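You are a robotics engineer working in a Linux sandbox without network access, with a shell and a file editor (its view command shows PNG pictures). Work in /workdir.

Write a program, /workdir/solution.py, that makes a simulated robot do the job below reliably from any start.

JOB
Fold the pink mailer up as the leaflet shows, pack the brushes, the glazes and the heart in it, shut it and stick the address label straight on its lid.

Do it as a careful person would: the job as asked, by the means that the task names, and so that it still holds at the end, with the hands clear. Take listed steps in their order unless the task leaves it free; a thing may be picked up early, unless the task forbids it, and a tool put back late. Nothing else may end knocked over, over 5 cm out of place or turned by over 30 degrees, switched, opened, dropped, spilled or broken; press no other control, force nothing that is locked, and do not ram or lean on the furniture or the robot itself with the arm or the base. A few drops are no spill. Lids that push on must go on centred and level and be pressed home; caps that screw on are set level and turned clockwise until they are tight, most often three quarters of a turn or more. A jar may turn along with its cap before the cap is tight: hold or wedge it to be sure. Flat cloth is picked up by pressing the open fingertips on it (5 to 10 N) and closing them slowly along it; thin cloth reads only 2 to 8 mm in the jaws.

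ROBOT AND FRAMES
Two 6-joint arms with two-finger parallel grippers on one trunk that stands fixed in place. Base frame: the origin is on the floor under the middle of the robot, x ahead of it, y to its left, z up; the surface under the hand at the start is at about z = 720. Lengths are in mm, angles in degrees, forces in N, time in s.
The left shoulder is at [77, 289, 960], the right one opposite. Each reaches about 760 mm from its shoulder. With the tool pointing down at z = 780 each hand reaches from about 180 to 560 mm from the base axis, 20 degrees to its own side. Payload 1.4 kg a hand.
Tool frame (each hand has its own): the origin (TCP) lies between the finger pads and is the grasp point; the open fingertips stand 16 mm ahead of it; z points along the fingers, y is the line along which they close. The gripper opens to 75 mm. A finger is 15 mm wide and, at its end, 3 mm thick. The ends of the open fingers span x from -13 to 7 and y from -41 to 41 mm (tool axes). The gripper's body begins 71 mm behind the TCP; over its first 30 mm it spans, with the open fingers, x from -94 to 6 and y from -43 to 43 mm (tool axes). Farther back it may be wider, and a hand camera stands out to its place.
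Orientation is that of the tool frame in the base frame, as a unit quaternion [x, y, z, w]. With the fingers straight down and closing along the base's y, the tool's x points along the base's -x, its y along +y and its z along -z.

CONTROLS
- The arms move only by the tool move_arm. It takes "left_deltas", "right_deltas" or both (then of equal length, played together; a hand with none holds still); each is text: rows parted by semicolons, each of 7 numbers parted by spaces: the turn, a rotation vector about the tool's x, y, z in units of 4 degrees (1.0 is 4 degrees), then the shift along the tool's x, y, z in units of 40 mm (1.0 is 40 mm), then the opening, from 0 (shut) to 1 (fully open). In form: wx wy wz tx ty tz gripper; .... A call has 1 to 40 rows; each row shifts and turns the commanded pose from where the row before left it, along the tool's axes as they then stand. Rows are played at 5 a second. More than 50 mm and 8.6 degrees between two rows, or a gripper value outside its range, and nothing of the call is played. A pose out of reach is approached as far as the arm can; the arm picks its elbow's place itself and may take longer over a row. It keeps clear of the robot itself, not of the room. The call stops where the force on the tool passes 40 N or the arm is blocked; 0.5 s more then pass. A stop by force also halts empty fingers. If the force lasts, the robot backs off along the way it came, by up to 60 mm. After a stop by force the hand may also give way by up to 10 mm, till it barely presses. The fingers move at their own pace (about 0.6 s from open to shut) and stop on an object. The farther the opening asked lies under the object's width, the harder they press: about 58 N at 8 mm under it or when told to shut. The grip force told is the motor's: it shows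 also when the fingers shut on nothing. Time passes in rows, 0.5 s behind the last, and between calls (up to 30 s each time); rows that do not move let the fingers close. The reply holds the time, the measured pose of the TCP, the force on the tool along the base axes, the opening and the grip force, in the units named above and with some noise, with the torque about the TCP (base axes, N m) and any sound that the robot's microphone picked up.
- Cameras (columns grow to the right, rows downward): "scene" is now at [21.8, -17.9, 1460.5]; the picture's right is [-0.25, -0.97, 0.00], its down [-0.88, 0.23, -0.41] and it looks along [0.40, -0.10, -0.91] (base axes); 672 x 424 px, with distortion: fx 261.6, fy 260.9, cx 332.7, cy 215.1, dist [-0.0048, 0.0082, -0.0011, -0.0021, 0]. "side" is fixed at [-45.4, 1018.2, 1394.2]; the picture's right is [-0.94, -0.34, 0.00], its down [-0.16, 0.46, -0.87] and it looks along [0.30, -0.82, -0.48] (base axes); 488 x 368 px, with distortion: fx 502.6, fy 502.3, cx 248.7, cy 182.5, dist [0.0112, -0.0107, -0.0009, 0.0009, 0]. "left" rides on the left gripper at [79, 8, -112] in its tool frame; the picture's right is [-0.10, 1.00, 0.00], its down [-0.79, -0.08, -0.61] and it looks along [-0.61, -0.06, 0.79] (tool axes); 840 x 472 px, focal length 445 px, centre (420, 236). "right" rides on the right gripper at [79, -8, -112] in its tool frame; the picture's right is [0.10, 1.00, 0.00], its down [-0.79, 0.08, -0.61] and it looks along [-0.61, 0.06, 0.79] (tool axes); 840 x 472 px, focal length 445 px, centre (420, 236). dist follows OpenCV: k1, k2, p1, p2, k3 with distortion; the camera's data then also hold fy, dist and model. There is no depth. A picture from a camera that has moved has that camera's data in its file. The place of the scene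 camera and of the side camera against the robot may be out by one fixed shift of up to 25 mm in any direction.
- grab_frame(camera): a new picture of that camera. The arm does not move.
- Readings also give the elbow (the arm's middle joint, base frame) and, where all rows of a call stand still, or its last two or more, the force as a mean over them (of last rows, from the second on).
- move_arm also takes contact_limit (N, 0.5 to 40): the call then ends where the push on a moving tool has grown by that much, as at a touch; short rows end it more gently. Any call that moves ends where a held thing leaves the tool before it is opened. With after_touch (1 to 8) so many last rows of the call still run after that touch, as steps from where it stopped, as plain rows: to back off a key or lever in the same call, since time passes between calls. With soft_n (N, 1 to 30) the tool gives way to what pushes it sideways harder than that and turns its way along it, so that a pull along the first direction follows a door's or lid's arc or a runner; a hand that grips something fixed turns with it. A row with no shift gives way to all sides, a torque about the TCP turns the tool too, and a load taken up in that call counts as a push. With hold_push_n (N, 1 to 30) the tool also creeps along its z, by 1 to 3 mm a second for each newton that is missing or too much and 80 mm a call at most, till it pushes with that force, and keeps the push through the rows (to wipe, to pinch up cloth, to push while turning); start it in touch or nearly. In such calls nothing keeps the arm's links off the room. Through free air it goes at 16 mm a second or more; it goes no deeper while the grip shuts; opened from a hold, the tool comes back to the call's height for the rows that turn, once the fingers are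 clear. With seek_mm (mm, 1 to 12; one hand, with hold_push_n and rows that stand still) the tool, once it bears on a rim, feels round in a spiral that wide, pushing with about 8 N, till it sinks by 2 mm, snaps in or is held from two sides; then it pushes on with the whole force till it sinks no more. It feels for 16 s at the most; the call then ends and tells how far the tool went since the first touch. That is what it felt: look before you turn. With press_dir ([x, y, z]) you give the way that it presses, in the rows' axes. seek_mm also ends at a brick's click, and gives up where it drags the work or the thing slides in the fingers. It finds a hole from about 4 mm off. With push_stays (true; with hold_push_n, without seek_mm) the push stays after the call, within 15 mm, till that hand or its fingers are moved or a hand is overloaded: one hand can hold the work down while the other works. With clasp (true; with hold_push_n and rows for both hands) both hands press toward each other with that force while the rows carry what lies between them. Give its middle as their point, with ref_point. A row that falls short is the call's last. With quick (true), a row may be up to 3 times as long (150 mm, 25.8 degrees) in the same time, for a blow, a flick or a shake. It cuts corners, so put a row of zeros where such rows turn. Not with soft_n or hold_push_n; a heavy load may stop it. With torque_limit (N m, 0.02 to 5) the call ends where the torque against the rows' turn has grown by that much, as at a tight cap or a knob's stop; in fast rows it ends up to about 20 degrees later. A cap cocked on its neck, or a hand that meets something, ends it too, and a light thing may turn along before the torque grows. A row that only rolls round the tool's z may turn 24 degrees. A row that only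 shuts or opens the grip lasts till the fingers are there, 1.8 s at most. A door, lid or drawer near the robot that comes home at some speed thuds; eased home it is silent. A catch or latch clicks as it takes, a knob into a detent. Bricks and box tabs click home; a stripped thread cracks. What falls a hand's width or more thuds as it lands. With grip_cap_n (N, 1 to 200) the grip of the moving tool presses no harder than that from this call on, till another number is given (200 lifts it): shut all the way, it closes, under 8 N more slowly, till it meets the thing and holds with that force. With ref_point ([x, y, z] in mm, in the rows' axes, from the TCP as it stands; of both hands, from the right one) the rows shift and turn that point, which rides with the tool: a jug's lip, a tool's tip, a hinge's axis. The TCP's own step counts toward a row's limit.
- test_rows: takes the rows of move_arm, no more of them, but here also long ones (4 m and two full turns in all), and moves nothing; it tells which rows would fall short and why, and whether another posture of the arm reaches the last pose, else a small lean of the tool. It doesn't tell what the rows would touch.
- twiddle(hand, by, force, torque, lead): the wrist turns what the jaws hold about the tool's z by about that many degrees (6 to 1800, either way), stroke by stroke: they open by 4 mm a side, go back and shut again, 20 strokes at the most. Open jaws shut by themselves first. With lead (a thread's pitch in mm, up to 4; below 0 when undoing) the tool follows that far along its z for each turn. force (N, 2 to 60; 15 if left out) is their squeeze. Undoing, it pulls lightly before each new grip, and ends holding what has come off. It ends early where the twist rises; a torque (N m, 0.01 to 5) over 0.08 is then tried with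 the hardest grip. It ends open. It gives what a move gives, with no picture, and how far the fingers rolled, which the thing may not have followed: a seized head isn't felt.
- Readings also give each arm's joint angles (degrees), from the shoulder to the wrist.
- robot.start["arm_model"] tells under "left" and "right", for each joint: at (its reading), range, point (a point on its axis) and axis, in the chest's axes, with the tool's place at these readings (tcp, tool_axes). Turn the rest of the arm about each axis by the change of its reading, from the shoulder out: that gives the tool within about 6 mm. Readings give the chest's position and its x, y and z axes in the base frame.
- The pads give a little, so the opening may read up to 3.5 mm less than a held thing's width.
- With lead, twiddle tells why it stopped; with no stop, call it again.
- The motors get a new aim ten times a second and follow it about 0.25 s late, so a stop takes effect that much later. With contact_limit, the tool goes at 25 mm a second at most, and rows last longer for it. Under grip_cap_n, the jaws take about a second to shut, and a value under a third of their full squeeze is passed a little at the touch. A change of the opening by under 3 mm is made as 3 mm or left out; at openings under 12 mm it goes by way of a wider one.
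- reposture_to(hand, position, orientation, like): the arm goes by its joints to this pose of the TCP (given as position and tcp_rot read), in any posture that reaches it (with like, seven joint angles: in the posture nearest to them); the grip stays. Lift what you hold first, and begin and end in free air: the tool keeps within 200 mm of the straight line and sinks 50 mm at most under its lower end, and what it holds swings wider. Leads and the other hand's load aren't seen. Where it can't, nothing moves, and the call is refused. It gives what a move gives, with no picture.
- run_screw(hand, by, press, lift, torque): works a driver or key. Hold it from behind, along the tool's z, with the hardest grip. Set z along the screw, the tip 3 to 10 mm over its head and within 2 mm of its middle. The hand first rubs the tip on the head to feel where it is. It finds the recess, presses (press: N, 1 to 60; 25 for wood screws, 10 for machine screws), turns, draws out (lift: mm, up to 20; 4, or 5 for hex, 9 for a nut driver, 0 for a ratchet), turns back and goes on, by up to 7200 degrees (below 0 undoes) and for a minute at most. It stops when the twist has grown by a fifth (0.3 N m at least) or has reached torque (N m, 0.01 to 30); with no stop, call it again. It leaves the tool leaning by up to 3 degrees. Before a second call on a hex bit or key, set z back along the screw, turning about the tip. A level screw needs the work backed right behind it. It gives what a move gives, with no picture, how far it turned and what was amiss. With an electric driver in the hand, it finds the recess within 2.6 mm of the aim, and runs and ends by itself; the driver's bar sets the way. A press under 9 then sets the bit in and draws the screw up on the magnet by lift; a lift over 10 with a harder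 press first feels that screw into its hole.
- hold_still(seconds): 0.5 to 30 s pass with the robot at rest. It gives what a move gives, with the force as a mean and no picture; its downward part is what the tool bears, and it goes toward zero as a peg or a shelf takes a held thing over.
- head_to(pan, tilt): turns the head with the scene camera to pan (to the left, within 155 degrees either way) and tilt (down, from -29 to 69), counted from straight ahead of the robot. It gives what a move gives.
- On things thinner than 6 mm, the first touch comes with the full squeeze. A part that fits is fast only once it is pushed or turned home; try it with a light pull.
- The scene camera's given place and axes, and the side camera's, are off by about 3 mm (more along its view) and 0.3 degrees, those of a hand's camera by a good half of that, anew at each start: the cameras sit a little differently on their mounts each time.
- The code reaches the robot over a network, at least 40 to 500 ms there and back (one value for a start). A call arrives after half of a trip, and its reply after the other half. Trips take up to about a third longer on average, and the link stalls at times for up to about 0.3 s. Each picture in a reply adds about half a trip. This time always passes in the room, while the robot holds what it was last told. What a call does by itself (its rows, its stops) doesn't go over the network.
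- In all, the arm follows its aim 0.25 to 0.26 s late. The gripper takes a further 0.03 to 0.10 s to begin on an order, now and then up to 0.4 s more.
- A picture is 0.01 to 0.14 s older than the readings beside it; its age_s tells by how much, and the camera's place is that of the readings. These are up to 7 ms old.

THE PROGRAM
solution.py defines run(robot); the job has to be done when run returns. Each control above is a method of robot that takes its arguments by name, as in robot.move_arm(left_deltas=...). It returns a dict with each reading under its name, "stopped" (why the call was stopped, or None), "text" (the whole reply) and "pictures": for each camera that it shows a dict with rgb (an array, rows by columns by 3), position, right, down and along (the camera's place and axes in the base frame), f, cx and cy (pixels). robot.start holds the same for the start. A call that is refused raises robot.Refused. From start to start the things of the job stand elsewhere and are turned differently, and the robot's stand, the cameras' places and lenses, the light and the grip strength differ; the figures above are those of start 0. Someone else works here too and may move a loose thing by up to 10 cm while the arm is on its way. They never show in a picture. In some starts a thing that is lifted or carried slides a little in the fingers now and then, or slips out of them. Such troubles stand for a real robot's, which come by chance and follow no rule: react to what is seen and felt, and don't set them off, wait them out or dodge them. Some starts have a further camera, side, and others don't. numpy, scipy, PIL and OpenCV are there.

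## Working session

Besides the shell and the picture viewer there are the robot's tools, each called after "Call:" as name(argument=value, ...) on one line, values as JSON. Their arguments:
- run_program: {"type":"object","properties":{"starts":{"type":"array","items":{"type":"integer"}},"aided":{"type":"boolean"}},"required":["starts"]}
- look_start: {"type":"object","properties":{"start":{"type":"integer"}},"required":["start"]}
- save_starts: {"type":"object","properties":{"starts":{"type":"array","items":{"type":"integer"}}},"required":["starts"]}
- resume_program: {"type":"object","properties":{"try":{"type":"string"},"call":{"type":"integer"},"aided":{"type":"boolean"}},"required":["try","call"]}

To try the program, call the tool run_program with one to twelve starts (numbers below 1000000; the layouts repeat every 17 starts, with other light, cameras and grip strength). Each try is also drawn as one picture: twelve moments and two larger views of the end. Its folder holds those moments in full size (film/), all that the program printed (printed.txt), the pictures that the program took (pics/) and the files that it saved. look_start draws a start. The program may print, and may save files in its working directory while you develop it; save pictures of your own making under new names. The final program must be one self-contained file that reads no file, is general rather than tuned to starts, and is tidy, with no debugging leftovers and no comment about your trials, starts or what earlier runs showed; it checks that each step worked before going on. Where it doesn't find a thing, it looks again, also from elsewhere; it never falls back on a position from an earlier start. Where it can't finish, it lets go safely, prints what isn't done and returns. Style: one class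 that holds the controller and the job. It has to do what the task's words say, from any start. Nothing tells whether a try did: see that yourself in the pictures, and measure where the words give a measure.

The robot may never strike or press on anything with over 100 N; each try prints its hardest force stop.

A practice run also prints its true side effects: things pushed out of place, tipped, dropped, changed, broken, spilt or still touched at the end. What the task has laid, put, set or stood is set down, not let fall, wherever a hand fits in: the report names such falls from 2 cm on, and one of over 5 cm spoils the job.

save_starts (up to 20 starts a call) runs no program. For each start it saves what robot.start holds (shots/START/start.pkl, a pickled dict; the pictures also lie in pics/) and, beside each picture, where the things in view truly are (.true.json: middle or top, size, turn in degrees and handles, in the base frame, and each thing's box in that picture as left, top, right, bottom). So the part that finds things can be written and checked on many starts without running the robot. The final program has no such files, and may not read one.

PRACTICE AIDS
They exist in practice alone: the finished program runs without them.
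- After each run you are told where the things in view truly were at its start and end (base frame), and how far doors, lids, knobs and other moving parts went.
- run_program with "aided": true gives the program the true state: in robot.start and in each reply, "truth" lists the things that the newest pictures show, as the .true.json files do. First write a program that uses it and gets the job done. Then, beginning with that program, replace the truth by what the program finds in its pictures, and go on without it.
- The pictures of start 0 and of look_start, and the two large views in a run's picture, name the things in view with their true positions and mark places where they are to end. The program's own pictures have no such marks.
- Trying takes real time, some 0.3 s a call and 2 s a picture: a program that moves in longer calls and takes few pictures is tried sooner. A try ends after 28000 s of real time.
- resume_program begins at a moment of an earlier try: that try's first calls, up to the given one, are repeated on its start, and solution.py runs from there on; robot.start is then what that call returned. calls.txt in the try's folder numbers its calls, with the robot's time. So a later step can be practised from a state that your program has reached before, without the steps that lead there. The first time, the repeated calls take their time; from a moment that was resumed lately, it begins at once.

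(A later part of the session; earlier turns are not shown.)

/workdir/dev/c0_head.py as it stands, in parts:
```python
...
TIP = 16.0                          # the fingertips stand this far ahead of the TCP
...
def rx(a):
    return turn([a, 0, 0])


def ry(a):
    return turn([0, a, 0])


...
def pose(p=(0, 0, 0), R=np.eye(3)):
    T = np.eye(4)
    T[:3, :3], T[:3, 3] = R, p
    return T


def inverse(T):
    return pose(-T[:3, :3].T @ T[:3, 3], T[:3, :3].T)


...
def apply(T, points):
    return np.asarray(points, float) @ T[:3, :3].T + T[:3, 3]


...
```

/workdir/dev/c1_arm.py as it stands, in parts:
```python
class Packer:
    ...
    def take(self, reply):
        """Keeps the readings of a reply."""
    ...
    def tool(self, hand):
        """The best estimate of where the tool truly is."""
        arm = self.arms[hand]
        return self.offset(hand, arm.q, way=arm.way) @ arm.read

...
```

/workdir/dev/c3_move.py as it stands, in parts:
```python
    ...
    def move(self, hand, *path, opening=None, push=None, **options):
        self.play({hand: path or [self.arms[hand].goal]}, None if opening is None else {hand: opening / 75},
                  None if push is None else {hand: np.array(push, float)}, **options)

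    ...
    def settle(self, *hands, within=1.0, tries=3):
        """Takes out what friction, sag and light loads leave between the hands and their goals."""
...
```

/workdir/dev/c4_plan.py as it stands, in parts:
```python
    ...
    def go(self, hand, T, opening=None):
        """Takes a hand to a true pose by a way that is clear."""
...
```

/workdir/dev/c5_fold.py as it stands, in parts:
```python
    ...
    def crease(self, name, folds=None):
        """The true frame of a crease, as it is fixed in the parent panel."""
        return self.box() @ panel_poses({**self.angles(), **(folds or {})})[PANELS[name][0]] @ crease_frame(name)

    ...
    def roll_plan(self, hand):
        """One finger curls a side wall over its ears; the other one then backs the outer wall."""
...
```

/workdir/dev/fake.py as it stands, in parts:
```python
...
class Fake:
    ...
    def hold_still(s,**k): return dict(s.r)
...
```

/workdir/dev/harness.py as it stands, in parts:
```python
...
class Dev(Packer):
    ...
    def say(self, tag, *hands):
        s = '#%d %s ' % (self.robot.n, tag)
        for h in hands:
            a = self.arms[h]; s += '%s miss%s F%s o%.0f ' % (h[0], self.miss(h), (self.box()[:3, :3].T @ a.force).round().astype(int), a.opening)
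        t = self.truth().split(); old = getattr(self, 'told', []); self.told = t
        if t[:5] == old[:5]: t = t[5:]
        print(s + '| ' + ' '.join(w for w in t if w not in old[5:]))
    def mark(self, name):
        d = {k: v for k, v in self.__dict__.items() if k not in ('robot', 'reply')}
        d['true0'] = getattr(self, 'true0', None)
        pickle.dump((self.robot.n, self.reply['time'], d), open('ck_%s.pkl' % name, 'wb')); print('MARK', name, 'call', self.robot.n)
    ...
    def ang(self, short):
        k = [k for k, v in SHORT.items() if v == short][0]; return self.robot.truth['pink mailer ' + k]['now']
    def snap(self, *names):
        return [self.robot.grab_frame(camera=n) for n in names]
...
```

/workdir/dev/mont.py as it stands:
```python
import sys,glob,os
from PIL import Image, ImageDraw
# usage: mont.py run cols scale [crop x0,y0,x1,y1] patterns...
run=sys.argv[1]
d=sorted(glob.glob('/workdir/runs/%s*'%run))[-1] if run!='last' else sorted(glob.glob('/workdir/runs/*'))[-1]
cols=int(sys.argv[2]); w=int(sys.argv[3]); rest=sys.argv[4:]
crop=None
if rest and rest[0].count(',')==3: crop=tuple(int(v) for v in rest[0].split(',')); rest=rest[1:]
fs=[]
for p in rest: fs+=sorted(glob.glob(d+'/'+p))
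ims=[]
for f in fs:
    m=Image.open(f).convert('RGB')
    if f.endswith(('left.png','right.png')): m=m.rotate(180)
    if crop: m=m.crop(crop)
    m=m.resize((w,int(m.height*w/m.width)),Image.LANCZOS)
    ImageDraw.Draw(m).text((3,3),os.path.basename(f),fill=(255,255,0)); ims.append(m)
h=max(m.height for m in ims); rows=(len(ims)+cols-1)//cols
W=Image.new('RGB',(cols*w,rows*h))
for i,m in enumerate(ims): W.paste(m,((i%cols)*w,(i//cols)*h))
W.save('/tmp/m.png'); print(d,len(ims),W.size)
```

```bash
cd /workdir && cat dev/c4_plan.py && cat dev/c2_see.py && cat runs/029_start8/printed.txt | tail -32
```

```text
    # ------------------------------------------------------------ planning

    def balls(self, hand, q, opening):
        """Centres and radii of balls that cover a hand and its forearm, and their z in the tool's frame."""
        T, p, axes = self.chain(hand, q)
        shape = np.vstack([hand_shape(opening), self.arms[hand].cargo])
        centres = shape[:, :3] @ np.swapaxes(T[..., :3, :3], -1, -2) + T[..., None, :3, 3]
        motor = p[..., 4, :] - 40 * SIDE[hand] * axes[..., 4, :]
        arm = [p[..., 4, :], motor, *np.linspace(p[..., 3, :], p[..., 2, :], 6)]
        return (np.concatenate([centres, np.stack(arm, -2)], -2), np.r_[shape[:, 3], 36, 34, 42, 38, 38, 40, 44, 50],
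                np.r_[shape[:, 2], np.full(len(arm), -200)])

    def true_joints(self, hand, T):
        """The joint angles that an arm without errors would need for true poses, and the margin left."""
        errors = self.x[ERRORS[hand]]
        base, more = self.flaws(hand, errors, np.array([0, -5, -1, -0.5, 0, 0]))
        q, margin = self.solve(hand, inverse(base) @ T)
        limits = self.arms[hand].limits + more[:, None]
        return q, np.minimum(margin + 3, np.minimum(q - limits[:, 0], limits[:, 1] - q).min(-1))

    def occupied(self, hand, poses, opening):
        """Balls (x, y, z, radius) that cover a hand at true poses."""
        centres, radii, _ = self.balls(hand, self.true_joints(hand, np.array(poses))[0], opening)
        centres = apply(self.flaws(hand, self.x[ERRORS[hand]], np.zeros(6))[0], centres)
        return np.concatenate([np.c_[c, radii] for c in centres])

    def clearance(self, hand, q, opening, folds=None, touch=False, ignore=(), avoid=None):
        """How freely a hand stands at these joint angles: 0 is in touch, 1 and more is ample room.

        With `touch` the fingertips may touch the mailer ('card') or the table too ('all').
        `avoid` holds the balls of the other arm.
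        """
        centres, radii, z = self.balls(hand, q, opening)
        centres = apply(self.flaws(hand, self.x[ERRORS[hand]], np.zeros(6))[0], centres)
        wanted = np.clip(2 + 0.11 * (TIP - z), 2 if touch else 5, 14)
        gap = centres[..., 2] - TABLE
        box = (folds or {}).get('box', self.box())
        for name, T in panel_poses({**self.angles(), **(folds or {})}).items():
            if name not in ignore:
                HULLS[name].T = box @ T
                gap = np.minimum(gap, distance(HULLS[name], centres))
        if touch:
            gap[..., z > 5] = 99 if touch == 'all' else centres[..., z > 5, 2] - TABLE
        for name, solid in {**self.things, 'plate': PLATE}.items():
            if name not in ignore:
                gap = np.minimum(gap, distance(solid, centres))
        if avoid is None:
            other = HANDS[1 - HANDS.index(hand)]
            avoid = self.occupied(other, [self.arms[other].goal], self.arms[other].grip * 75)
        near = np.flatnonzero(((avoid[:, :3] + avoid[:, 3:] + 95 > centres.min((0, 1)))
                               & (avoid[:, :3] - avoid[:, 3:] - 95 < centres.max((0, 1)))).all(1))
        for part in np.array_split(near, 1 + len(near) // 100) if len(near) else ():
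            apart = cdist(centres.reshape(-1, 3), avoid[part, :3]) - avoid[part, 3]
            gap = np.minimum(gap, apart.min(1).reshape(gap.shape) - 28)
        return ((gap - radii) / wanted).min(-1)

    def choose(self, hand, plan, ranges, stages, merit=None, avoid=None, start=None, least=0.15):
        """The values for which a plan's poses are in reach and have the most room.

        `plan` turns values into one pose for each stage. A range is (lowest, preferred, highest).
        A stage holds the arguments of `clearance`. `merit` rates values on the same scale as room.
        """
        low, liked, high = np.array(ranges, float).T
        span = np.maximum(high - low, 1e-6)
        values = low + span * self.random.random((100 * len(low), len(low)))
        values[0] = liked if start is None else start
        kept = []
        for spread in np.geomspace(0.2, 0.015, 2 * len(low)):
            q, margin = self.true_joints(hand, np.array([plan(*v) for v in values]))
            jump = np.abs(np.diff(q, axis=1)).max((1, 2), initial=0)
            room = np.minimum(margin.min(1) / 8, (100 - jump) / 8)
            if merit:
                room = np.minimum(room, [merit(*v) for v in values])
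            worth = np.argsort(-room)[:150]
            room[np.setdiff1d(np.arange(len(room)), worth)] = -99
            for k, stage in enumerate(stages):
                room[worth] = np.minimum(room[worth], self.clearance(hand, q[worth, k], avoid=avoid, **stage))
            score = np.minimum(room, 1 + 0.03 * np.minimum(room, 3)) - 0.8 * (((values - liked) / span) ** 2).sum(1)
            kept = sorted(kept + list(zip(score, room, values.tolist())), reverse=True)[:5]
            values = np.array([v for _, _, v in kept]).repeat(12, 0)
            values = np.clip(values + spread * span * self.random.normal(size=values.shape), low, high)
        self.room = kept[0][1]
        if self.room < least:
            raise Failed(f'there is no room for the {hand} hand')
        return kept[0][2]

    def go(self, hand, T, opening=None):
        """Takes a hand to a true pose by a way that is clear."""
        arm = self.arms[hand]
        openings = {arm.grip * 75, arm.grip * 75 if opening is None else opening}
        ends = self.true_joints(hand, np.array([arm.goal, T]))[0]

        def steps(poses):
            qs, margins = self.true_joints(hand, np.array(poses))
            way = [qs[:1]]
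            for a, b in zip(qs, qs[1:]):
                way.append(np.linspace(a, b, 2 + int(np.abs((b - a) * [1, 1, 1, 0.6, 0.5, 0.3]).max() / 1.5))[1:])
            return np.concatenate(way), margins[1:-1].min(initial=99)

        def room(qs):
            return np.min([self.clearance(hand, qs, o) for o in openings], 0)

        def routes():
            yield []
            for lift in (40, 90, 160):
                up = pose([0, 0, lift])
                yield from ([up @ T], [up @ arm.goal], [up @ arm.goal, up @ T])
            back = pose([0, 0, -50])
            for via in ([], [self.rest_pose(hand)]):
                yield from (via + [T @ back], [arm.goal @ back] + via, [arm.goal @ back] + via + [T @ back])
            for _ in range(120):
                a, b = (nudge(np.r_[self.random.normal(0, 45, 3), self.random.normal(0, 8, 3)]) for _ in 'ab')
                up = pose([0, 0, self.random.uniform(0, 120)])
                yield [up @ arm.goal @ a, up @ T @ b]

        enough, best = min(0.9, room(ends).min() - 0.1), (-99, None)
        for via in routes():
            qs, margin = steps([arm.goal, *via, T])
            if margin > 4:
                best = max(best, (room(qs).min(), qs), key=lambda found: found[0])
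                if best[0] >= enough:
                    break
        if best[0] < min(0.1, enough):
            raise Failed(f'there is no clear way for the {hand} hand')
        base = self.flaws(hand, self.x[ERRORS[hand]], np.zeros(6))[0]
        goals = base @ self.chain(hand, best[1][2:-1:2])[0]
        arm.goal, arm.trim = T, arm.trim * 0.5
        self.drive({hand: [self.joints_for(hand, G)[0] for G in (*goals, T)]},
                   None if opening is None else {hand: opening / 75})

    @staticmethod
    def rest_pose(hand):
        return pose([300, -SIDE[hand] * 420, 950], DOWN)

    def rest(self, *hands):
        for hand in hands:
            self.go(hand, self.rest_pose(hand))

    def survey(self):
        """Finds the blank, and measures the errors of both arms against it."""
        self.play({hand: [self.rest_pose(hand)] for hand in HANDS}, step=40, swing=7)
        cam = self.shot('scene')
        score, place = self.search_blank(cam)
        for i, spread in enumerate((30, 30, 4)):
            self.assume(i, place[i], spread)
        self.track([cam])
        for hand in HANDS:
            centre = apply(self.box(), [0, 30, 0])
            heading = np.degrees(np.arctan2(*(centre - self.arms[hand].base)[1::-1]))
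            for swing, lean, roll, back in ((0, 15, 0, 170), (-25, 35, 50, 180), (25, 35, -50, 180), (0, 5, 0, 130)):
                def plan(lean, back):
                    return [pose(centre, rz(heading + swing) @ tilted(lean, 0, 0) @ rz(roll)) @ pose([0, 0, -back])]

                values = self.choose(hand, plan, [(0, lean, 65), (120, back, 300)], [dict(opening=75)])
                self.go(hand, plan(*values)[0], 75)
                self.track([self.shot(hand)])
            self.rest(hand)
    # ------------------------------------------------------------ pictures

    def shot(self, name):
        """A new picture, with its camera's data and the measures of colour that are used."""
        return self.develop(name, self.robot.grab_frame(camera=name)['pictures'][name])

    def develop(self, name, picture):
        R = Rotation.from_matrix(np.array([picture[k] for k in ('right', 'down', 'along')]).T).as_matrix()
        rgb = cv2.GaussianBlur(picture['rgb'].astype(np.float32), (0, 0), 0.8)
        light = rgb.mean(-1)
        cam = SimpleNamespace(
            name=name, told=pose(picture['position'], R), fx=picture['f'], fy=picture.get('fy', picture['f']),
            cx=picture['cx'], cy=picture['cy'], dist=picture.get('dist'), raw=picture['rgb'], rgb=rgb,
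            light=light, pink=(rgb[..., 0] + rgb[..., 2] - 2 * rgb[..., 1]) / (light + 8))
        if name in HANDS:
            arm = self.arms[name]
            cam.q, cam.way, cam.load = arm.q, arm.way, self.load(name, arm.q)
        cam.hidden = self.robot_mask(cam)
        return cam

    def camera(self, cam, x=None):
        """The true pose of a picture's camera."""
        e = (self.x if x is None else x)[ERRORS[cam.name]]
        if cam.name == 'scene':
            return pose(cam.told[:3, 3] + e[:3], turn(e[3:]) @ cam.told[:3, :3])
        return self.offset(cam.name, cam.q, e, cam.way, cam.load) @ cam.told @ nudge(e[11:17])

    def robot_mask(self, cam):
        """Where the robot may hide things in a picture."""
        T, mask = self.camera(cam), np.zeros(cam.light.shape, np.uint8)
        for hand, arm in self.arms.items():
            if hand != cam.name:
                p = self.chain(hand, arm.q)[1]
                for a, b in ((p[0], p[2]), (p[2], p[3]), (p[3], p[4])):
                    for centre in np.linspace(a, b, 12):
                        uv, depth = project(cam, T, centre)
                        if depth > 60 and np.abs(uv).max() < 3000:
                            cv2.circle(mask, (int(uv[0]), int(uv[1])), int(cam.fx * 62 / depth), 1, -1)
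        return mask.astype(np.float32)

    # ------------------------------------------------------------ following the mailer

    def box(self, x=None):
        x = self.x if x is None else x
        return pose([x[0], x[1], TABLE], rz(x[2]))

    def angles(self, x=None):
        return dict(zip(CREASES, (self.x if x is None else x)[FOLDS]))

    def assume(self, index, value, spread):
        """Replaces one entry of the estimate."""
        self.x[index] = value
        self.P[index, :] = self.P[:, index] = 0
        self.P[index, index] = spread ** 2

    def expect(self, angles, spread):
        for name, angle in angles.items():
            self.assume(FOLDS.start + CREASES.index(name), angle, spread)

    def loosen(self, shift, swing):
        """Allows for the mailer having slid."""
        self.P[BOX, BOX] += np.diag([shift, shift, swing]) ** 2.0

    def silhouette(self, cam, T, poses):
        """The mailer as a camera at T, in the mailer's frame, would see it."""
        mask = np.zeros(cam.light.shape, np.uint8)
        for name, panel in PANELS.items():
            for z in (0.0, CARD):
                uv, depth = project(cam, T, apply(poses[name], [(*p, z) for p in panel[3]]))
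                if depth.min() > 10:
                    cv2.fillPoly(mask, [np.round(uv * 8).astype(np.int32)], 1, shift=3)
        return mask.astype(np.float32)

    def outline(self, cam, T, poses):
        """Points of the mailer's outline in a picture: panel, place in the blank, pixel and normal."""
        mask, found = self.silhouette(cam, T, poses), []
        for k, name in enumerate(PANELS):
            points, normals = RIMS[name]
            eye = apply(inverse(poses[name]), T[:3, 3])
            points = points + [0, 0, CARD / 2 * np.sign(eye[2] - CARD / 2)]
            uv, depth = project(cam, T, apply(poses[name], points))
            along = project(cam, T, apply(poses[name], points + np.cross(normals, [0, 0, 1])))[0] - uv
            out = project(cam, T, apply(poses[name], points + normals))[0] - uv
            n = np.c_[along[:, 1], -along[:, 0]] / (np.linalg.norm(along, axis=1)[:, None] + 1e-9)
            n *= np.sign((n * out).sum(1))[:, None]
            gap = (2 + 3.5 * cam.fx / np.maximum(depth, 30))[:, None]
            keep = ((depth > 30) & (sample(mask, uv + n * gap, 1) < 0.1) & (sample(mask, uv + n * 2 * gap, 1) < 0.1)
                    & (sample(mask, uv - n * 3, 0) > 0.9) & (sample(cam.hidden, uv, 1) < 0.1))
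            found.append((np.full(keep.sum(), k), points[keep], uv[keep], n[keep]))
        return [np.concatenate(part) for part in zip(*found)]

    @staticmethod
    def pink_edges(cam, uv, n, reach):
        """Along each normal the nearest step from pink to something that is neither pink nor the robot."""
        widest = np.ceil(reach.max())
        t = np.arange(-widest - 3, widest + 3.1, 0.5)
        line = uv[:, None] + n[:, None] * t[None, :, None]
        pink, light = sample(cam.pink, line), sample(cam.light, line)
        inner, outer, t = pink[:, :-12], pink[:, 12:], t[6:-6]
        step = (pink * light)[:, 4:-8] - (pink * light)[:, 8:-4]
        good = ((inner > 0.15) & (inner - outer > 0.2) & (outer < 0.12) & (light[:, 12:] > 0.55 * light[:, :-12])
                & (np.abs(t) <= reach[:, None]))
        score = np.where(good, step * (1 - 0.4 * np.abs(t) / reach[:, None]), 0)
        best = np.nan_to_num(score).argmax(1)
        return score[np.arange(len(best)), best] > 4, uv + n * t[best][:, None]

    def track(self, cams, rounds=9):
        """Fits the estimate to the mailer's outline in pictures. Returns how many points agree."""
        size = STATES + 6 * len(cams)
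        start = np.r_[self.x, np.zeros(size - STATES)]
        prior = np.diag(np.r_[np.zeros(STATES), np.tile(SHOT_SPREAD, len(cams))] ** 2)
        prior[:STATES, :STATES] = self.P
        x, P, known, agree = start.copy(), prior, np.linalg.inv(prior), 0
        for turn_no in range(rounds):
            H, g, agree = known.copy(), known @ (start - x), 0
            for k, cam in enumerate(cams):
                own = slice(STATES + 6 * k, STATES + 6 * k + 6)
                panel, points, uv, n, J = self.outline_slopes(cam, x, own)
                if len(uv) == 0:
                    continue
                doubt = np.sqrt(np.einsum('ij,jk,ik->i', J, prior, J))
                reach = np.clip(2.5 * doubt * 0.62 ** turn_no, 3, 70)
                found, seen = self.pink_edges(cam, uv, n, reach)
                miss = ((seen - uv) * n).sum(1)
                weight = found / (1 + (miss / (0.35 * reach)) ** 2) / np.maximum(1.5, 0.3 * reach) ** 2
                H += J.T @ (J * weight[:, None])
                g += J.T @ (weight * miss)
                agree += int((found & (np.abs(miss) < 1.5)).sum())
            P = np.linalg.inv(H)
            x += P @ g
        self.x, self.P = x[:STATES], P[:STATES, :STATES]
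        return agree

    def outline_slopes(self, cam, x, own):
        """The outline at an estimate, and how far it moves along its normals with each entry."""
        def view(x):
            return inverse(self.box(x)) @ self.camera(cam, x) @ nudge(x[own])

        T, poses = view(x), panel_poses(self.angles(x))
        panel, points, uv, n = self.outline(cam, T, poses)
        frames = np.array(list(poses.values()))[panel]
        places = np.einsum('nij,nj->ni', frames[:, :3, :3], points) + frames[:, :3, 3]
        J = np.zeros((len(uv), len(x)))
        for i in np.r_[BOX, ERRORS[cam.name], own]:
            other = x.copy()
            other[i] += 0.01
            J[:, i] = ((project(cam, view(other), places)[0] - uv) * n).sum(1) / 0.01
        for k, name in enumerate(PANELS):
            while PANELS[name][0] and (panel == k).any():
                parent, point, axis, _ = PANELS[name]
                axis, arm = poses[parent][:3, :3] @ [*axis, 0], places[panel == k] - apply(poses[parent], [*point, 1])
                moved = project(cam, T, places[panel == k] + np.radians(0.1) * np.cross(axis, arm))[0]
                J[panel == k, FOLDS.start + CREASES.index(name)] = ((moved - uv[panel == k]) * n[panel == k]).sum(1) * 10
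                name = parent
        return panel, points, uv, n, J

    def top_view(self, cam, image, frame, half, scale, height=0.0):
        """A picture redrawn as seen from above, on a plane of a frame; `scale` is mm a pixel."""
        X, Y = np.meshgrid(np.arange(-half[0], half[0] + 0.1, scale), np.arange(-half[1], half[1] + 0.1, scale))
        uv, depth = project(cam, self.camera(cam), apply(frame, np.stack([X, Y, np.full_like(X, height)], -1)))
        uv[depth < 20] = -99
        uv = np.clip(uv, -99, 9999).astype(np.float32)
        return cv2.remap(image, uv[..., 0], uv[..., 1], cv2.INTER_LINEAR)

    def search_blank(self, cam):
        """The place and turn of the flat blank, sought over the whole table."""
        frame, half, scale = pose([400, 0, TABLE]), (620, 780), 5.0
        vote = np.where(cam.pink > 0.17, 1.0, np.where(cam.light > 75, -1.0, 0.0)) * (1 - cam.hidden)
        view = self.top_view(cam, vote.astype(np.float32), frame, half, scale)
        best = (-1.0, None)
        for yaw in range(0, 360, 3):
            shape = np.zeros((129, 129), np.uint8)
            for panel in PANELS.values():
                corners = np.array(panel[3]) @ rz(yaw)[:2, :2].T / scale + 64
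                cv2.fillPoly(shape, [np.round(corners * 8).astype(np.int32)], 1, shift=3)
            shape = 2.0 * shape - cv2.dilate(shape, np.ones((9, 9)))
            _, score, _, (u, v) = cv2.minMaxLoc(cv2.matchTemplate(view, shape.astype(np.float32), cv2.TM_CCORR))
            if score / np.abs(shape).sum() > best[0]:
                best = (score / np.abs(shape).sum(),
                        [400 - half[0] + (u + 64) * scale, -half[1] + (v + 64) * scale, wrap(yaw)])
        return best

pinch right right back ear [137.4  92.6 185.6   0.2   2.6 -13.1] room 0.86
hold left [-149.6  -11.6  -96.5   22.9] room 1.53
#216 held l miss[-4.7 -3.6 -0.2] F[-1 -1 13] o60 | 
#221 pinched r miss[ 0.5  0.6 -1.1] F[-1  1  1] o2 | rbe91
#222 raised 66 r miss[1.5 1.3 1.2] F[ 0 -1  5] o2 | box[379, -14, 721] y-98 t0 rbe92
#225 let go r miss[ 0.9 -0.1 -2.3] F[-1  2 -1] o24 | box[379, -14, 722] y-98 t0 B26
pinch right right back ear [135.4  97.9 222.7   0.3   2.1 -12.6] room 1.05
#230 pinched r miss[ 0.7  0.3 -1.4] F[-1  1  1] o2 | rbe91
#231 raised 87 r miss[1.7 2.  0.6] F[0 1 3] o2 | box[378, -14, 721] y-98 t0
#232 down r miss[ 2.8  0.4 -0.4] F[ 1 -1 12] o2 | box[378, -14, 722] y-98 t0
box[378, -14, 722] y-98 t0 F78 B82 lfe80 lbe98 rfe80 rbe91 li16 ri15
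MARK back90 call 236
roll left [ -8.9  -0.1  -3.2 -21.2  33.6  58.6] room 1.05
#239 near l miss[-0.2 -3.  -2.3] F[ 1 -2  1] o0 | B82
#240 roll 0 l miss[ 0.1 -1.4  1.1] F[-4  1  1] o0 | box[378, -15, 722] y-98 t0
#241 roll 1 l miss[ 0.4 -3.3 -2.5] F[-1  2 -2] o0 | box[377, -15, 722] y-98 t0 rbe92 lo12 lt7 li31
#242 roll 2 l miss[-1.6 -3.3 -1.5] F[-2  1 -1] o40 | box[378, -15, 722] y-98 t0 lo37 lt10 li36
#243 roll 3 l miss[-1.8 -1.  -0.4] F[-2  1  0] o70 | lfe83 lo68 lt8 li32
#246 roll 4 l miss[-3.3 -1.1  1.6] F[-2  3  0] o62 | lfe94 lo91 lt7 li28
#247 roll 5 l miss[ 2.5 -0.8  8.1] F[-1  2  2] o54 | box[378, -15, 721] y-98 t0 lfe95 lbe99 lt19 li49
#250 roll 6 l miss[0.5 0.8 3.2] F[-1  0  1] o37 | lfe89 lbe96 lo89 lt16 li107
#251 roll 7 l miss[3.9 2.8 6.5] F[-1 -2  5] o23 | lbe91 lo90 lt20 li124
#254 roll 8 l miss[4.3 3.1 9.6] F[ 0 -1  7] o15 | lbe90 lt36 li125
#255 squeezed l miss[4.6 3.  9.6] F[-1 -2  6] o15 | lt38 li123
#258 opened l miss[ 6.5  4.7 10.7] F[0 0 0] o30 | lo89 lt28 li116
box[375, -16, 722] y-97 t0 F79 B82 lfe82 lbe90 rfe80 rbe93 lo62 lt19 li81 ri15
MARK rolled1 call 261
```

```bash
cd /workdir && cat > dev/e18.py <<'EOF'
CK='/workdir/runs/029_start8/ck_back90.pkl'
def experiment(j):
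    hand='left'
    path, gaps, contacts = j.roll_plan(hand)
    j.go(hand, path[0], 0); j.move(hand, path[1], step=6); j.settle(hand, tries=1)
    for k, (T, gap, contact) in enumerate(zip(path[2:-2], gaps, contacts)):
        push = contact.way * (0.5, 1, 1, 0.5, 0.3, 1, 1.5, 1, 0)[k] - contact.out * (2, 1, 0, 0, 0, 0, 0, 0, 0)[k]
        j.move(hand, T, opening=max(gap, 12 * (k > 3)), ramp=True, push=push, step=7, firm=False)
        j.say('roll %d' % k, hand)
    j.last=path[-2]; j.mark('k7')
    fr=j.crease('left outer'); L=inverse(fr)@j.last
    def at(y,z,tilt=0):
        R=rx(-tilt)@L[:3,:3]; return fr@pose([apply(L,[1.5,0,TIP])[0],y,z],R)@pose([-1.5,0,-TIP])
    print('L',L[:3,3],L[:3,2], apply(inverse(fr)@j.tool(hand),[1.5,0,TIP]))
    def s(t): j.say(t,hand); print('    ff',j.reply['left_finger_force'],apply(inverse(fr)@j.tool(hand),[1.5,0,TIP]), j.ang('lo'),j.ang('lt'),j.ang('li'))
    j.move(hand, at(-12,30), opening=28, ramp=True, push=[0,0,0], step=5, firm=False); s('a')
    j.move(hand, at(-12,8), step=4, firm=False); s('deep')
    j.snap('scene','left')
    j.move(hand, at(-7,8), opening=16, ramp=True, step=1, firm=False); s('16')
    j.move(hand, at(-3.5,8), opening=10, ramp=True, step=1, firm=False); s('10')
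    j.take(j.robot.hold_still(seconds=1)); s('wait')
    j.move(hand, opening=0, firm=False); s('0')
    j.take(j.robot.hold_still(seconds=1)); s('wait')
    j.snap('scene','left')
    j.move(hand, opening=20, firm=False); s('20')
    j.snap('scene','left')
EOF
sh dev/mk.sh dev/e18.py 2>&1 | tail -2; cat dev/mk.sh
```

```text
cat: dev/e18.py: No such file or directory
#!/bin/bash
cd /workdir/dev; cat c[0-9]_*.py harness.py $1 > ../solution.py; python3 -m py_compile ../solution.py
```

```bash
cd /workdir && bash dev/mk.sh e18.py
```

```text
(no output)
```

Call:
resume_program(try="029_start8", call=236, aided=true)

```text
start 8: the program ran to its end; ended at 564 s after 25 calls; force stops 0; side effects: kit box right back ear is still touched; kit box left inner is still touched; picture: runs/030_start8/film.png
truly, at the start (base frame, mm): pink mailer middle [375.0, -1.0, 721.0], turned -76.0 degrees; brushes middle [533.0, 399.0, 738.0], turned -58.0 degrees; pink mailer inside top [379.0, 0.0, 723.0], turned -76.0 degrees; glazes middle [471.0, 357.0, 739.0], turned -53.0 degrees; heart middle [419.0, 298.0, 738.0], turned -62.0 degrees; address label middle [413.0, -312.0, 795.0], turned -116.0 degrees; label feeder middle [453.0, -332.0, 757.0], turned -116.0 degrees; pink mailer left inner wall middle [326.0, 192.0, 721.0], turned to 0.0 degrees (shut 90.0, open 0.0); pink mailer left wall top middle [334.0, 159.0, 721.0], turned to -0.0 degrees (shut 90.0, open 0.0); pink mailer left outer wall middle [343.0, 125.0, 721.0], turned to -0.0 degrees (shut 90.0, open 0.0); pink mailer left back ear middle [432.0, 139.0, 721.0], turned to 0.0 degrees (shut 90.0, open 0.0); pink mailer left front ear middle [259.0, 94.0, 721.0], turned to -0.0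 degrees (shut 90.0, open 0.0); goods board middle [471.0, 357.0, 725.0], turned -56.0 degrees; pink mailer right inner wall middle [425.0, -194.0, 721.0], turned to 0.0 degrees (shut 90.0, open 0.0); pink mailer right front ear middle [319.0, -140.0, 721.0], turned to -0.0 degrees (shut 90.0, open 0.0); pink mailer left lid wing middle [523.0, 151.0, 721.0], turned to 0.0 degrees (shut 90.0, open 0.0)
truly, at the end (base frame, mm): pink mailer middle [379.0, -16.0, 721.0], turned -98.0 degrees; brushes middle [533.0, 399.0, 738.0], turned -58.0 degrees; pink mailer inside top [383.0, -17.0, 723.0], turned -98.0 degrees; glazes middle [471.0, 357.0, 739.0], turned -53.0 degrees; heart middle [419.0, 298.0, 738.0], turned -62.0 degrees; address label middle [413.0, -312.0, 795.0], turned -116.0 degrees; pink mailer left inner wall middle [392.0, 70.0, 758.0], turned to 118.0 degrees (shut 90.0, open 0.0); pink mailer left outer wall middle [393.0, 81.0, 753.0], turned to 90.0 degrees (shut 90.0, open 0.0); pink mailer right back ear middle [402.0, -114.0, 755.0], turned to 92.0 degrees (shut 90.0, open 0.0); pink mailer left wall top middle [393.0, 78.0, 787.0], turned to 50.8 degrees (shut 90.0, open 0.0); pink mailer left front ear middle [356.0, 84.0, 755.0], turned to 89.6 degrees (shut 90.0, open 0.0); pink mailer left back ear middle [429.0, 73.0, 755.0], turned to 89.7 degrees (shut 90.0, open 0.0); pink mailer right front ear middle [327.0, -109.0, 755.0], turned to 80.8 degrees (shut 90.0, open 0.0); pink mailer right outer wall middle [360.0, -145.0, 722.0], turned to 0.2 degrees (shut 90.0, open 0.0); pink mailer right wall top middle [355.0, -179.0, 722.0], turned to -0.6 degrees (shut 90.0, open 0.0); pink mailer right lid wing middle [436.0, -136.0, 842.0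], turned to 0.8 degrees (shut 90.0, open 0.0)
truly, parts that move: pink mailer left inner wall turns from 90 (shut) to 0 (open) degrees: 0 at the start, 0 to 123.1 on the way, 118 at the end; pink mailer left wall top turns from 90 (shut) to 0 (open) degrees: -0 at the start, -0.6 to 56.8 on the way, 50.8 at the end; pink mailer left outer wall turns from 90 (shut) to 0 (open) degrees: -0 at the start, -0 to 91.9 on the way, 90 at the end; pink mailer left back ear turns from 90 (shut) to 0 (open) degrees: 0 at the start, 0 to 104.4 on the way, 89.7 at the end; pink mailer left front ear turns from 90 (shut) to 0 (open) degrees: -0 at the start, -0 to 97.6 on the way, 89.6 at the end; pink mailer right inner wall turns from 90 (shut) to 0 (open) degrees: 0 at the start, 0 to 15.2 on the way, 15.2 at the end; pink mailer right front ear turns from 90 (shut) to 0 (open) degrees: -0 at the start, -0 to 80.9 on the way, 80.8 at the end; pink mailer left lid wing turns from 90 (shut) to 0 (open) degrees: 0 at the start, 0 to 0.7 on the way, 0.7 at the end
roll left [ -8.9  -0.1  -3.2 -21.2  33.6  58.6] room 1.05
#240 roll 0 l miss[ 0.4 -2.1 -0.1] F[-3  0  0] o0 | box[378, -15, 722] y-98 t0 B82 li15
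#241 roll 1 l miss[ 1.2 -3.5 -4.6] F[-2  2 -2] o0 | rbe92 lo11 lt8 li32
#242 roll 2 l miss[-1.4 -4.5 -3.7] F[-1  2 -1] o40 | box[377, -15, 722] y-98 t0 lfe80 lo37 lt11 li37
#243 roll 3 l miss[-1.1 -2.  -1.6] F[-2  0  0] o70 | lfe83 lbe98 lo68 lt8 li32
#244 roll 4 l miss[-2.9 -4.4 -1.6] F[-3  1  1] o62 | lfe95 lbe99 lo91 li30
#245 roll 5 l miss[ 2.6 -3.2  5.4] F[0 1 2] o54 | box[377, -15, 721] y-98 t0 lfe97 lbe104 lt24 li48
#246 roll 6 l miss[ 3.3 -1.1  4.2] F[-1  1  2] o34 | box[377, -16, 721] y-98 t0 lfe93 lbe99 lt32 li89
  !247 stopped in row 5 (left hand): the held thing left the tool; the commanded pose is now the measured one ['stopped in row 5 (left hand): the held thing left the tool; the commanded pose is now the measured one']
#247 roll 7 l miss[0. 0. 0.] F[1 0 0] o21 | box[380, -17, 723] y-97 t1 lfe89 lbe90 rbe93 lo89 lt35 li114
MARK k7 call 247
L [-13.3  -3.4  47.6] [ 0.4 -0.  -0.9] [ -8.9 -11.9  45.2]
#248 a l miss[2.5 3.1 7.9] F[-1 -3  5] o27 | box[379, -17, 722] y-98 t0 rbe92 lt31 li117
    ff 6.0 [ -5.9 -14.5  37.8] 89.7 31.3 117.1
#249 deep l miss[ 2.3  5.2 20.9] F[-3 -5 15] o27 | box[378, -17, 722] y-98 t0 lt37 li116
    ff 6.0 [ -3.7 -14.3  28.9] 89.6 37.5 116.4
#252 16 l miss[ 3.3  6.2 18.1] F[-1 -2 10] o17 | box[378, -17, 721] y-98 t0 lbe89 lo90 lt43 li123
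    ff 15.8 [ -2.7 -10.3  26. ] 90.3 43.7 123.1
#253 10 l miss[ 3.9  6.5 16.4] F[-1 -1  7] o11 | lfe90 lt52
    ff 16.3 [-2.4 -7.4 24.3] 90.4 52.2 123.1
#254 wait l miss[ 3.5  6.6 16.2] F[1 0 6] o11 | box[379, -17, 721] y-98 t0 lt54 li122
    ff 9.3 [-2.3 -7.  24.1] 90.4 54.1 122.0
#255 0 l miss[ 2.9  6.5 15.8] F[ 0 -1  5] o8 | box[379, -17, 722] y-98 t0 lt56 li123
    ff 52.3 [-2.5 -6.4 23.8] 90.5 56.4 123.0
#256 wait l miss[ 2.8  6.6 15.8] F[ 1 -2  9] o8 | lfe89 li122
    ff 52.3 [-2.3 -6.3 23.7] 90.4 56.7 122.7
#259 20 l miss[ 4.4  7.7 17. ] F[1 0 1] o20 | box[379, -16, 721] y-98 t0 lt50 li118
    ff 0.4 [-1.2 -7.9 25. ] 90.0 50.9 118.0
```

```bash
cd /workdir && ls runs/030_start8/pics | head -20; python3 dev/mont.py last 2 840 '*left.png' 2>&1 | tail -1
```

```text
285_scene.json
285_scene.png
299_scene.json
299_scene.png
300_left.json
300_left.png
306_scene.json
306_scene.png
307_left.json
307_left.png
309_scene.json
309_scene.png
310_left.json
310_left.png
ValueError: max() iterable argument is empty
```

View /tmp/m.png

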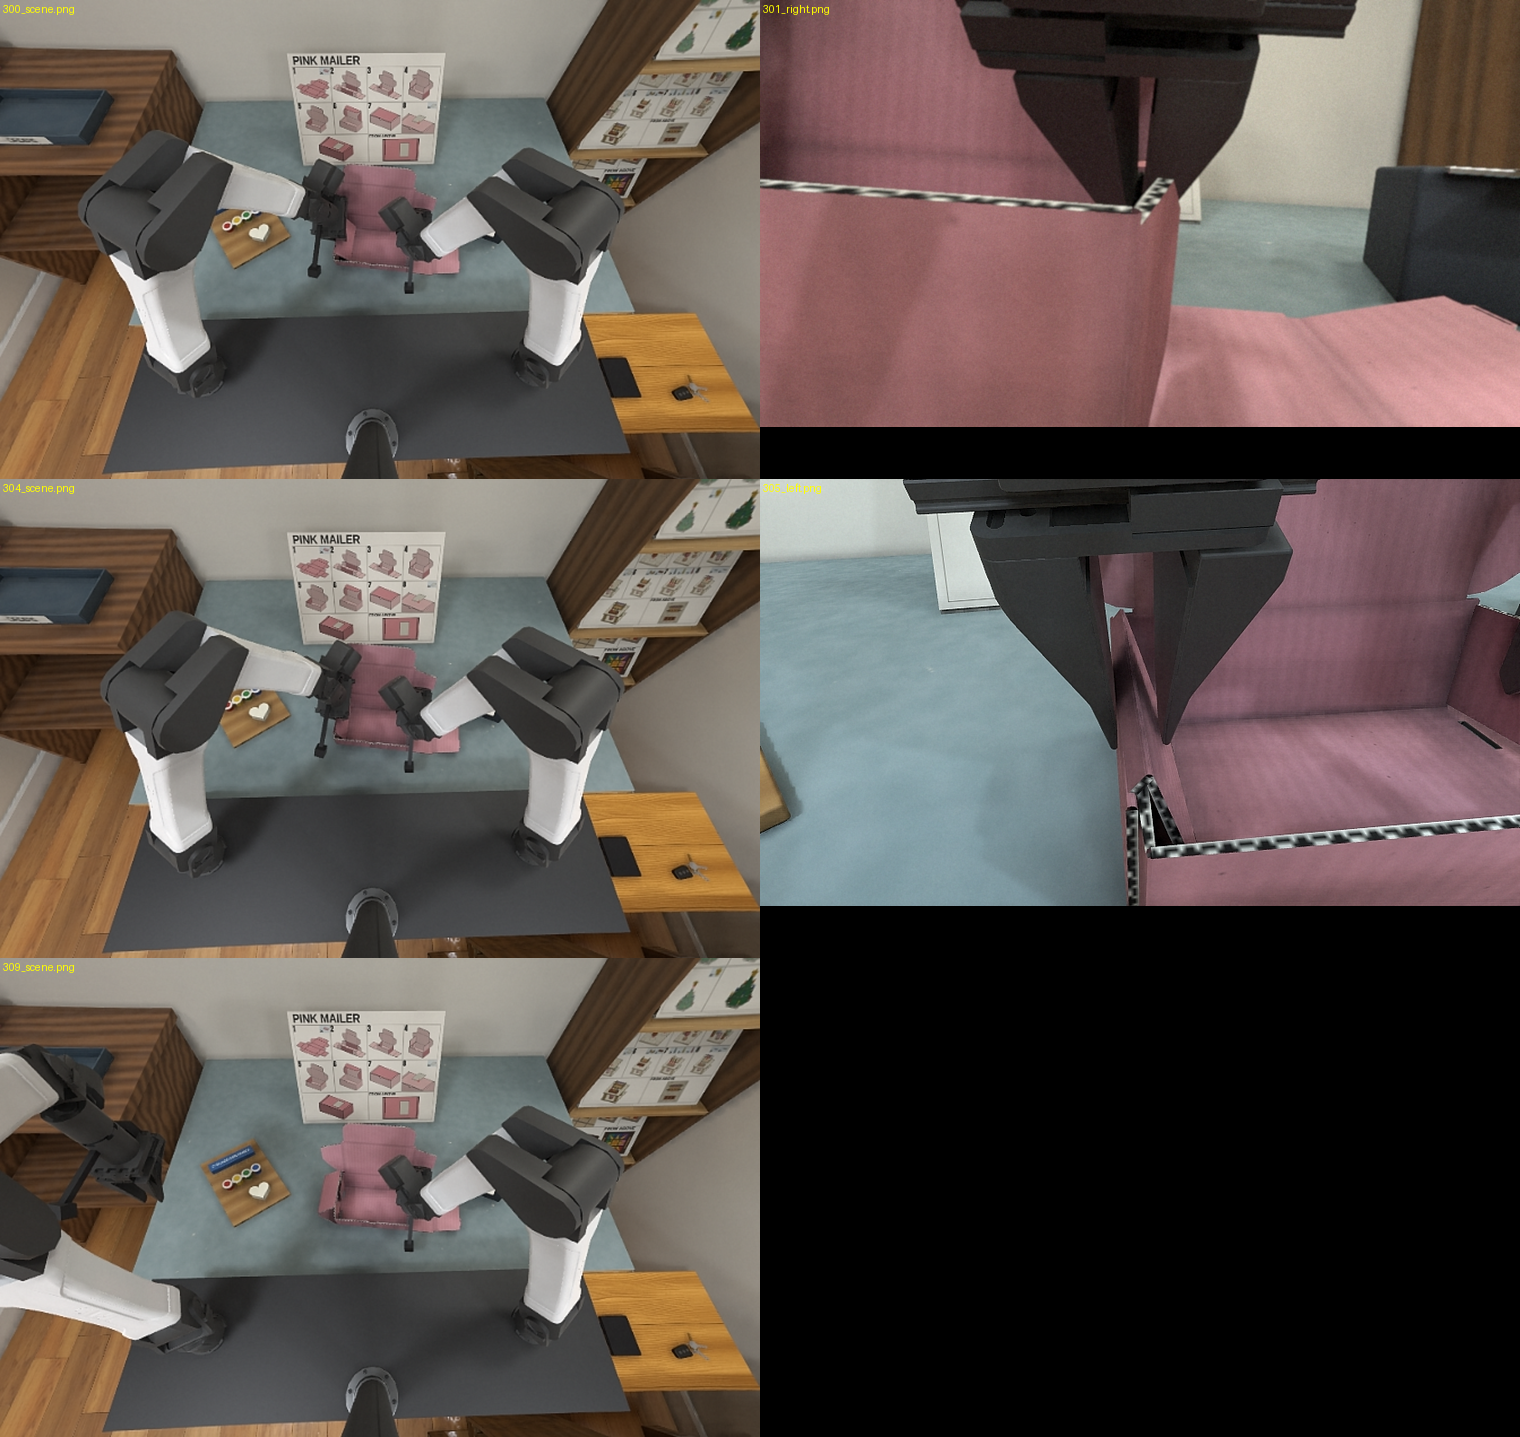

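```bash
cd /workdir && cat dev/mont.py; python3 dev/mont.py last 2 760 'pics/*left.png' 2>&1 | tail -1
```

```text
import sys,glob,os
from PIL import Image, ImageDraw
# usage: mont.py run cols scale [crop x0,y0,x1,y1] patterns...
run=sys.argv[1]
d=sorted(glob.glob('/workdir/runs/%s*'%run))[-1] if run!='last' else sorted(glob.glob('/workdir/runs/*'))[-1]
cols=int(sys.argv[2]); w=int(sys.argv[3]); rest=sys.argv[4:]
crop=None
if rest and rest[0].count(',')==3: crop=tuple(int(v) for v in rest[0].split(',')); rest=rest[1:]
fs=[]
for p in rest: fs+=sorted(glob.glob(d+'/'+p))
ims=[]
for f in fs:
    m=Image.open(f).convert('RGB')
    if f.endswith(('left.png','right.png')): m=m.rotate(180)
    if crop: m=m.crop(crop)
    m=m.resize((w,int(m.height*w/m.width)),Image.LANCZOS)
    ImageDraw.Draw(m).text((3,3),os.path.basename(f),fill=(255,255,0)); ims.append(m)
h=max(m.height for m in ims); rows=(len(ims)+cols-1)//cols
W=Image.new('RGB',(cols*w,rows*h))
for i,m in enumerate(ims): W.paste(m,((i%cols)*w,(i//cols)*h))
W.save('/tmp/m.png'); print(d,len(ims),W.size)
/workdir/runs/030_start8 3 (1520, 854)
```

View /tmp/m.png

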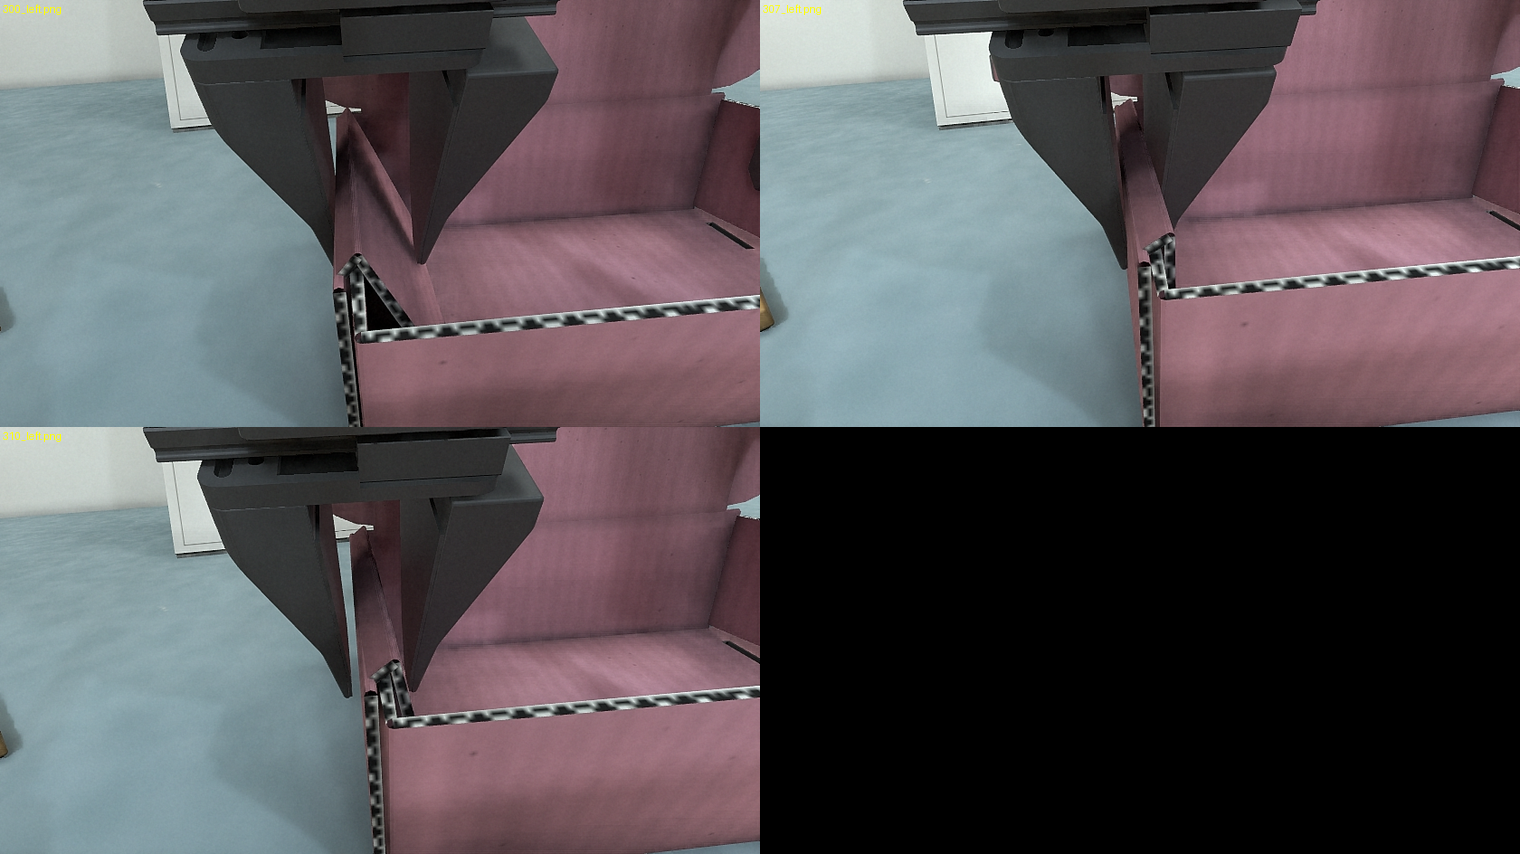

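```bash
cd /workdir
cat > dev/e19.py <<'EOF'
CK='/workdir/runs/030_start8/ck_k7.pkl'
def experiment(j):
    hand='left'
    fr=j.crease('left outer'); L=inverse(fr)@j.last
    def at(x,y,z,lean):
        R=ry(-(lean-21))@L[:3,:3]; return fr@pose([x,y,z],R)@pose([-1.5,0,-TIP])
    def s(t): j.say(t,hand); print('    ff',j.reply['left_finger_force'],apply(inverse(fr)@j.tool(hand),[1.5,0,TIP]), j.ang('lo'),j.ang('lt'),j.ang('li'))
    print((inverse(fr)@at(0,0,0,38))[:3,:3])
    j.move(hand, at(10,-10,36,38), opening=20, ramp=True, push=[0,0,0], step=5, firm=False); s('a')
    j.move(hand, at(10,-3.5,36,38), opening=0, ramp=True, step=2, firm=False); s('sq')
    j.take(j.robot.hold_still(seconds=1)); s('wait')
    j.move(hand, opening=13, firm=False); s('13')
    for z in (25,15,8,2,-4):
        j.move(hand, at(18,-3.5,z,38), step=3, firm=False); s('z%d'%z)
    j.snap('scene','left')
    j.move(hand, push=[0,0,-12], firm=False); s('push')
    j.move(hand, opening=0, firm=False); s('0')
    j.take(j.robot.hold_still(seconds=1)); s('wait')
    j.snap('scene','left'); j.mark('deep')
EOF
bash dev/mk.sh e19.py
```

```text
(no output)
```

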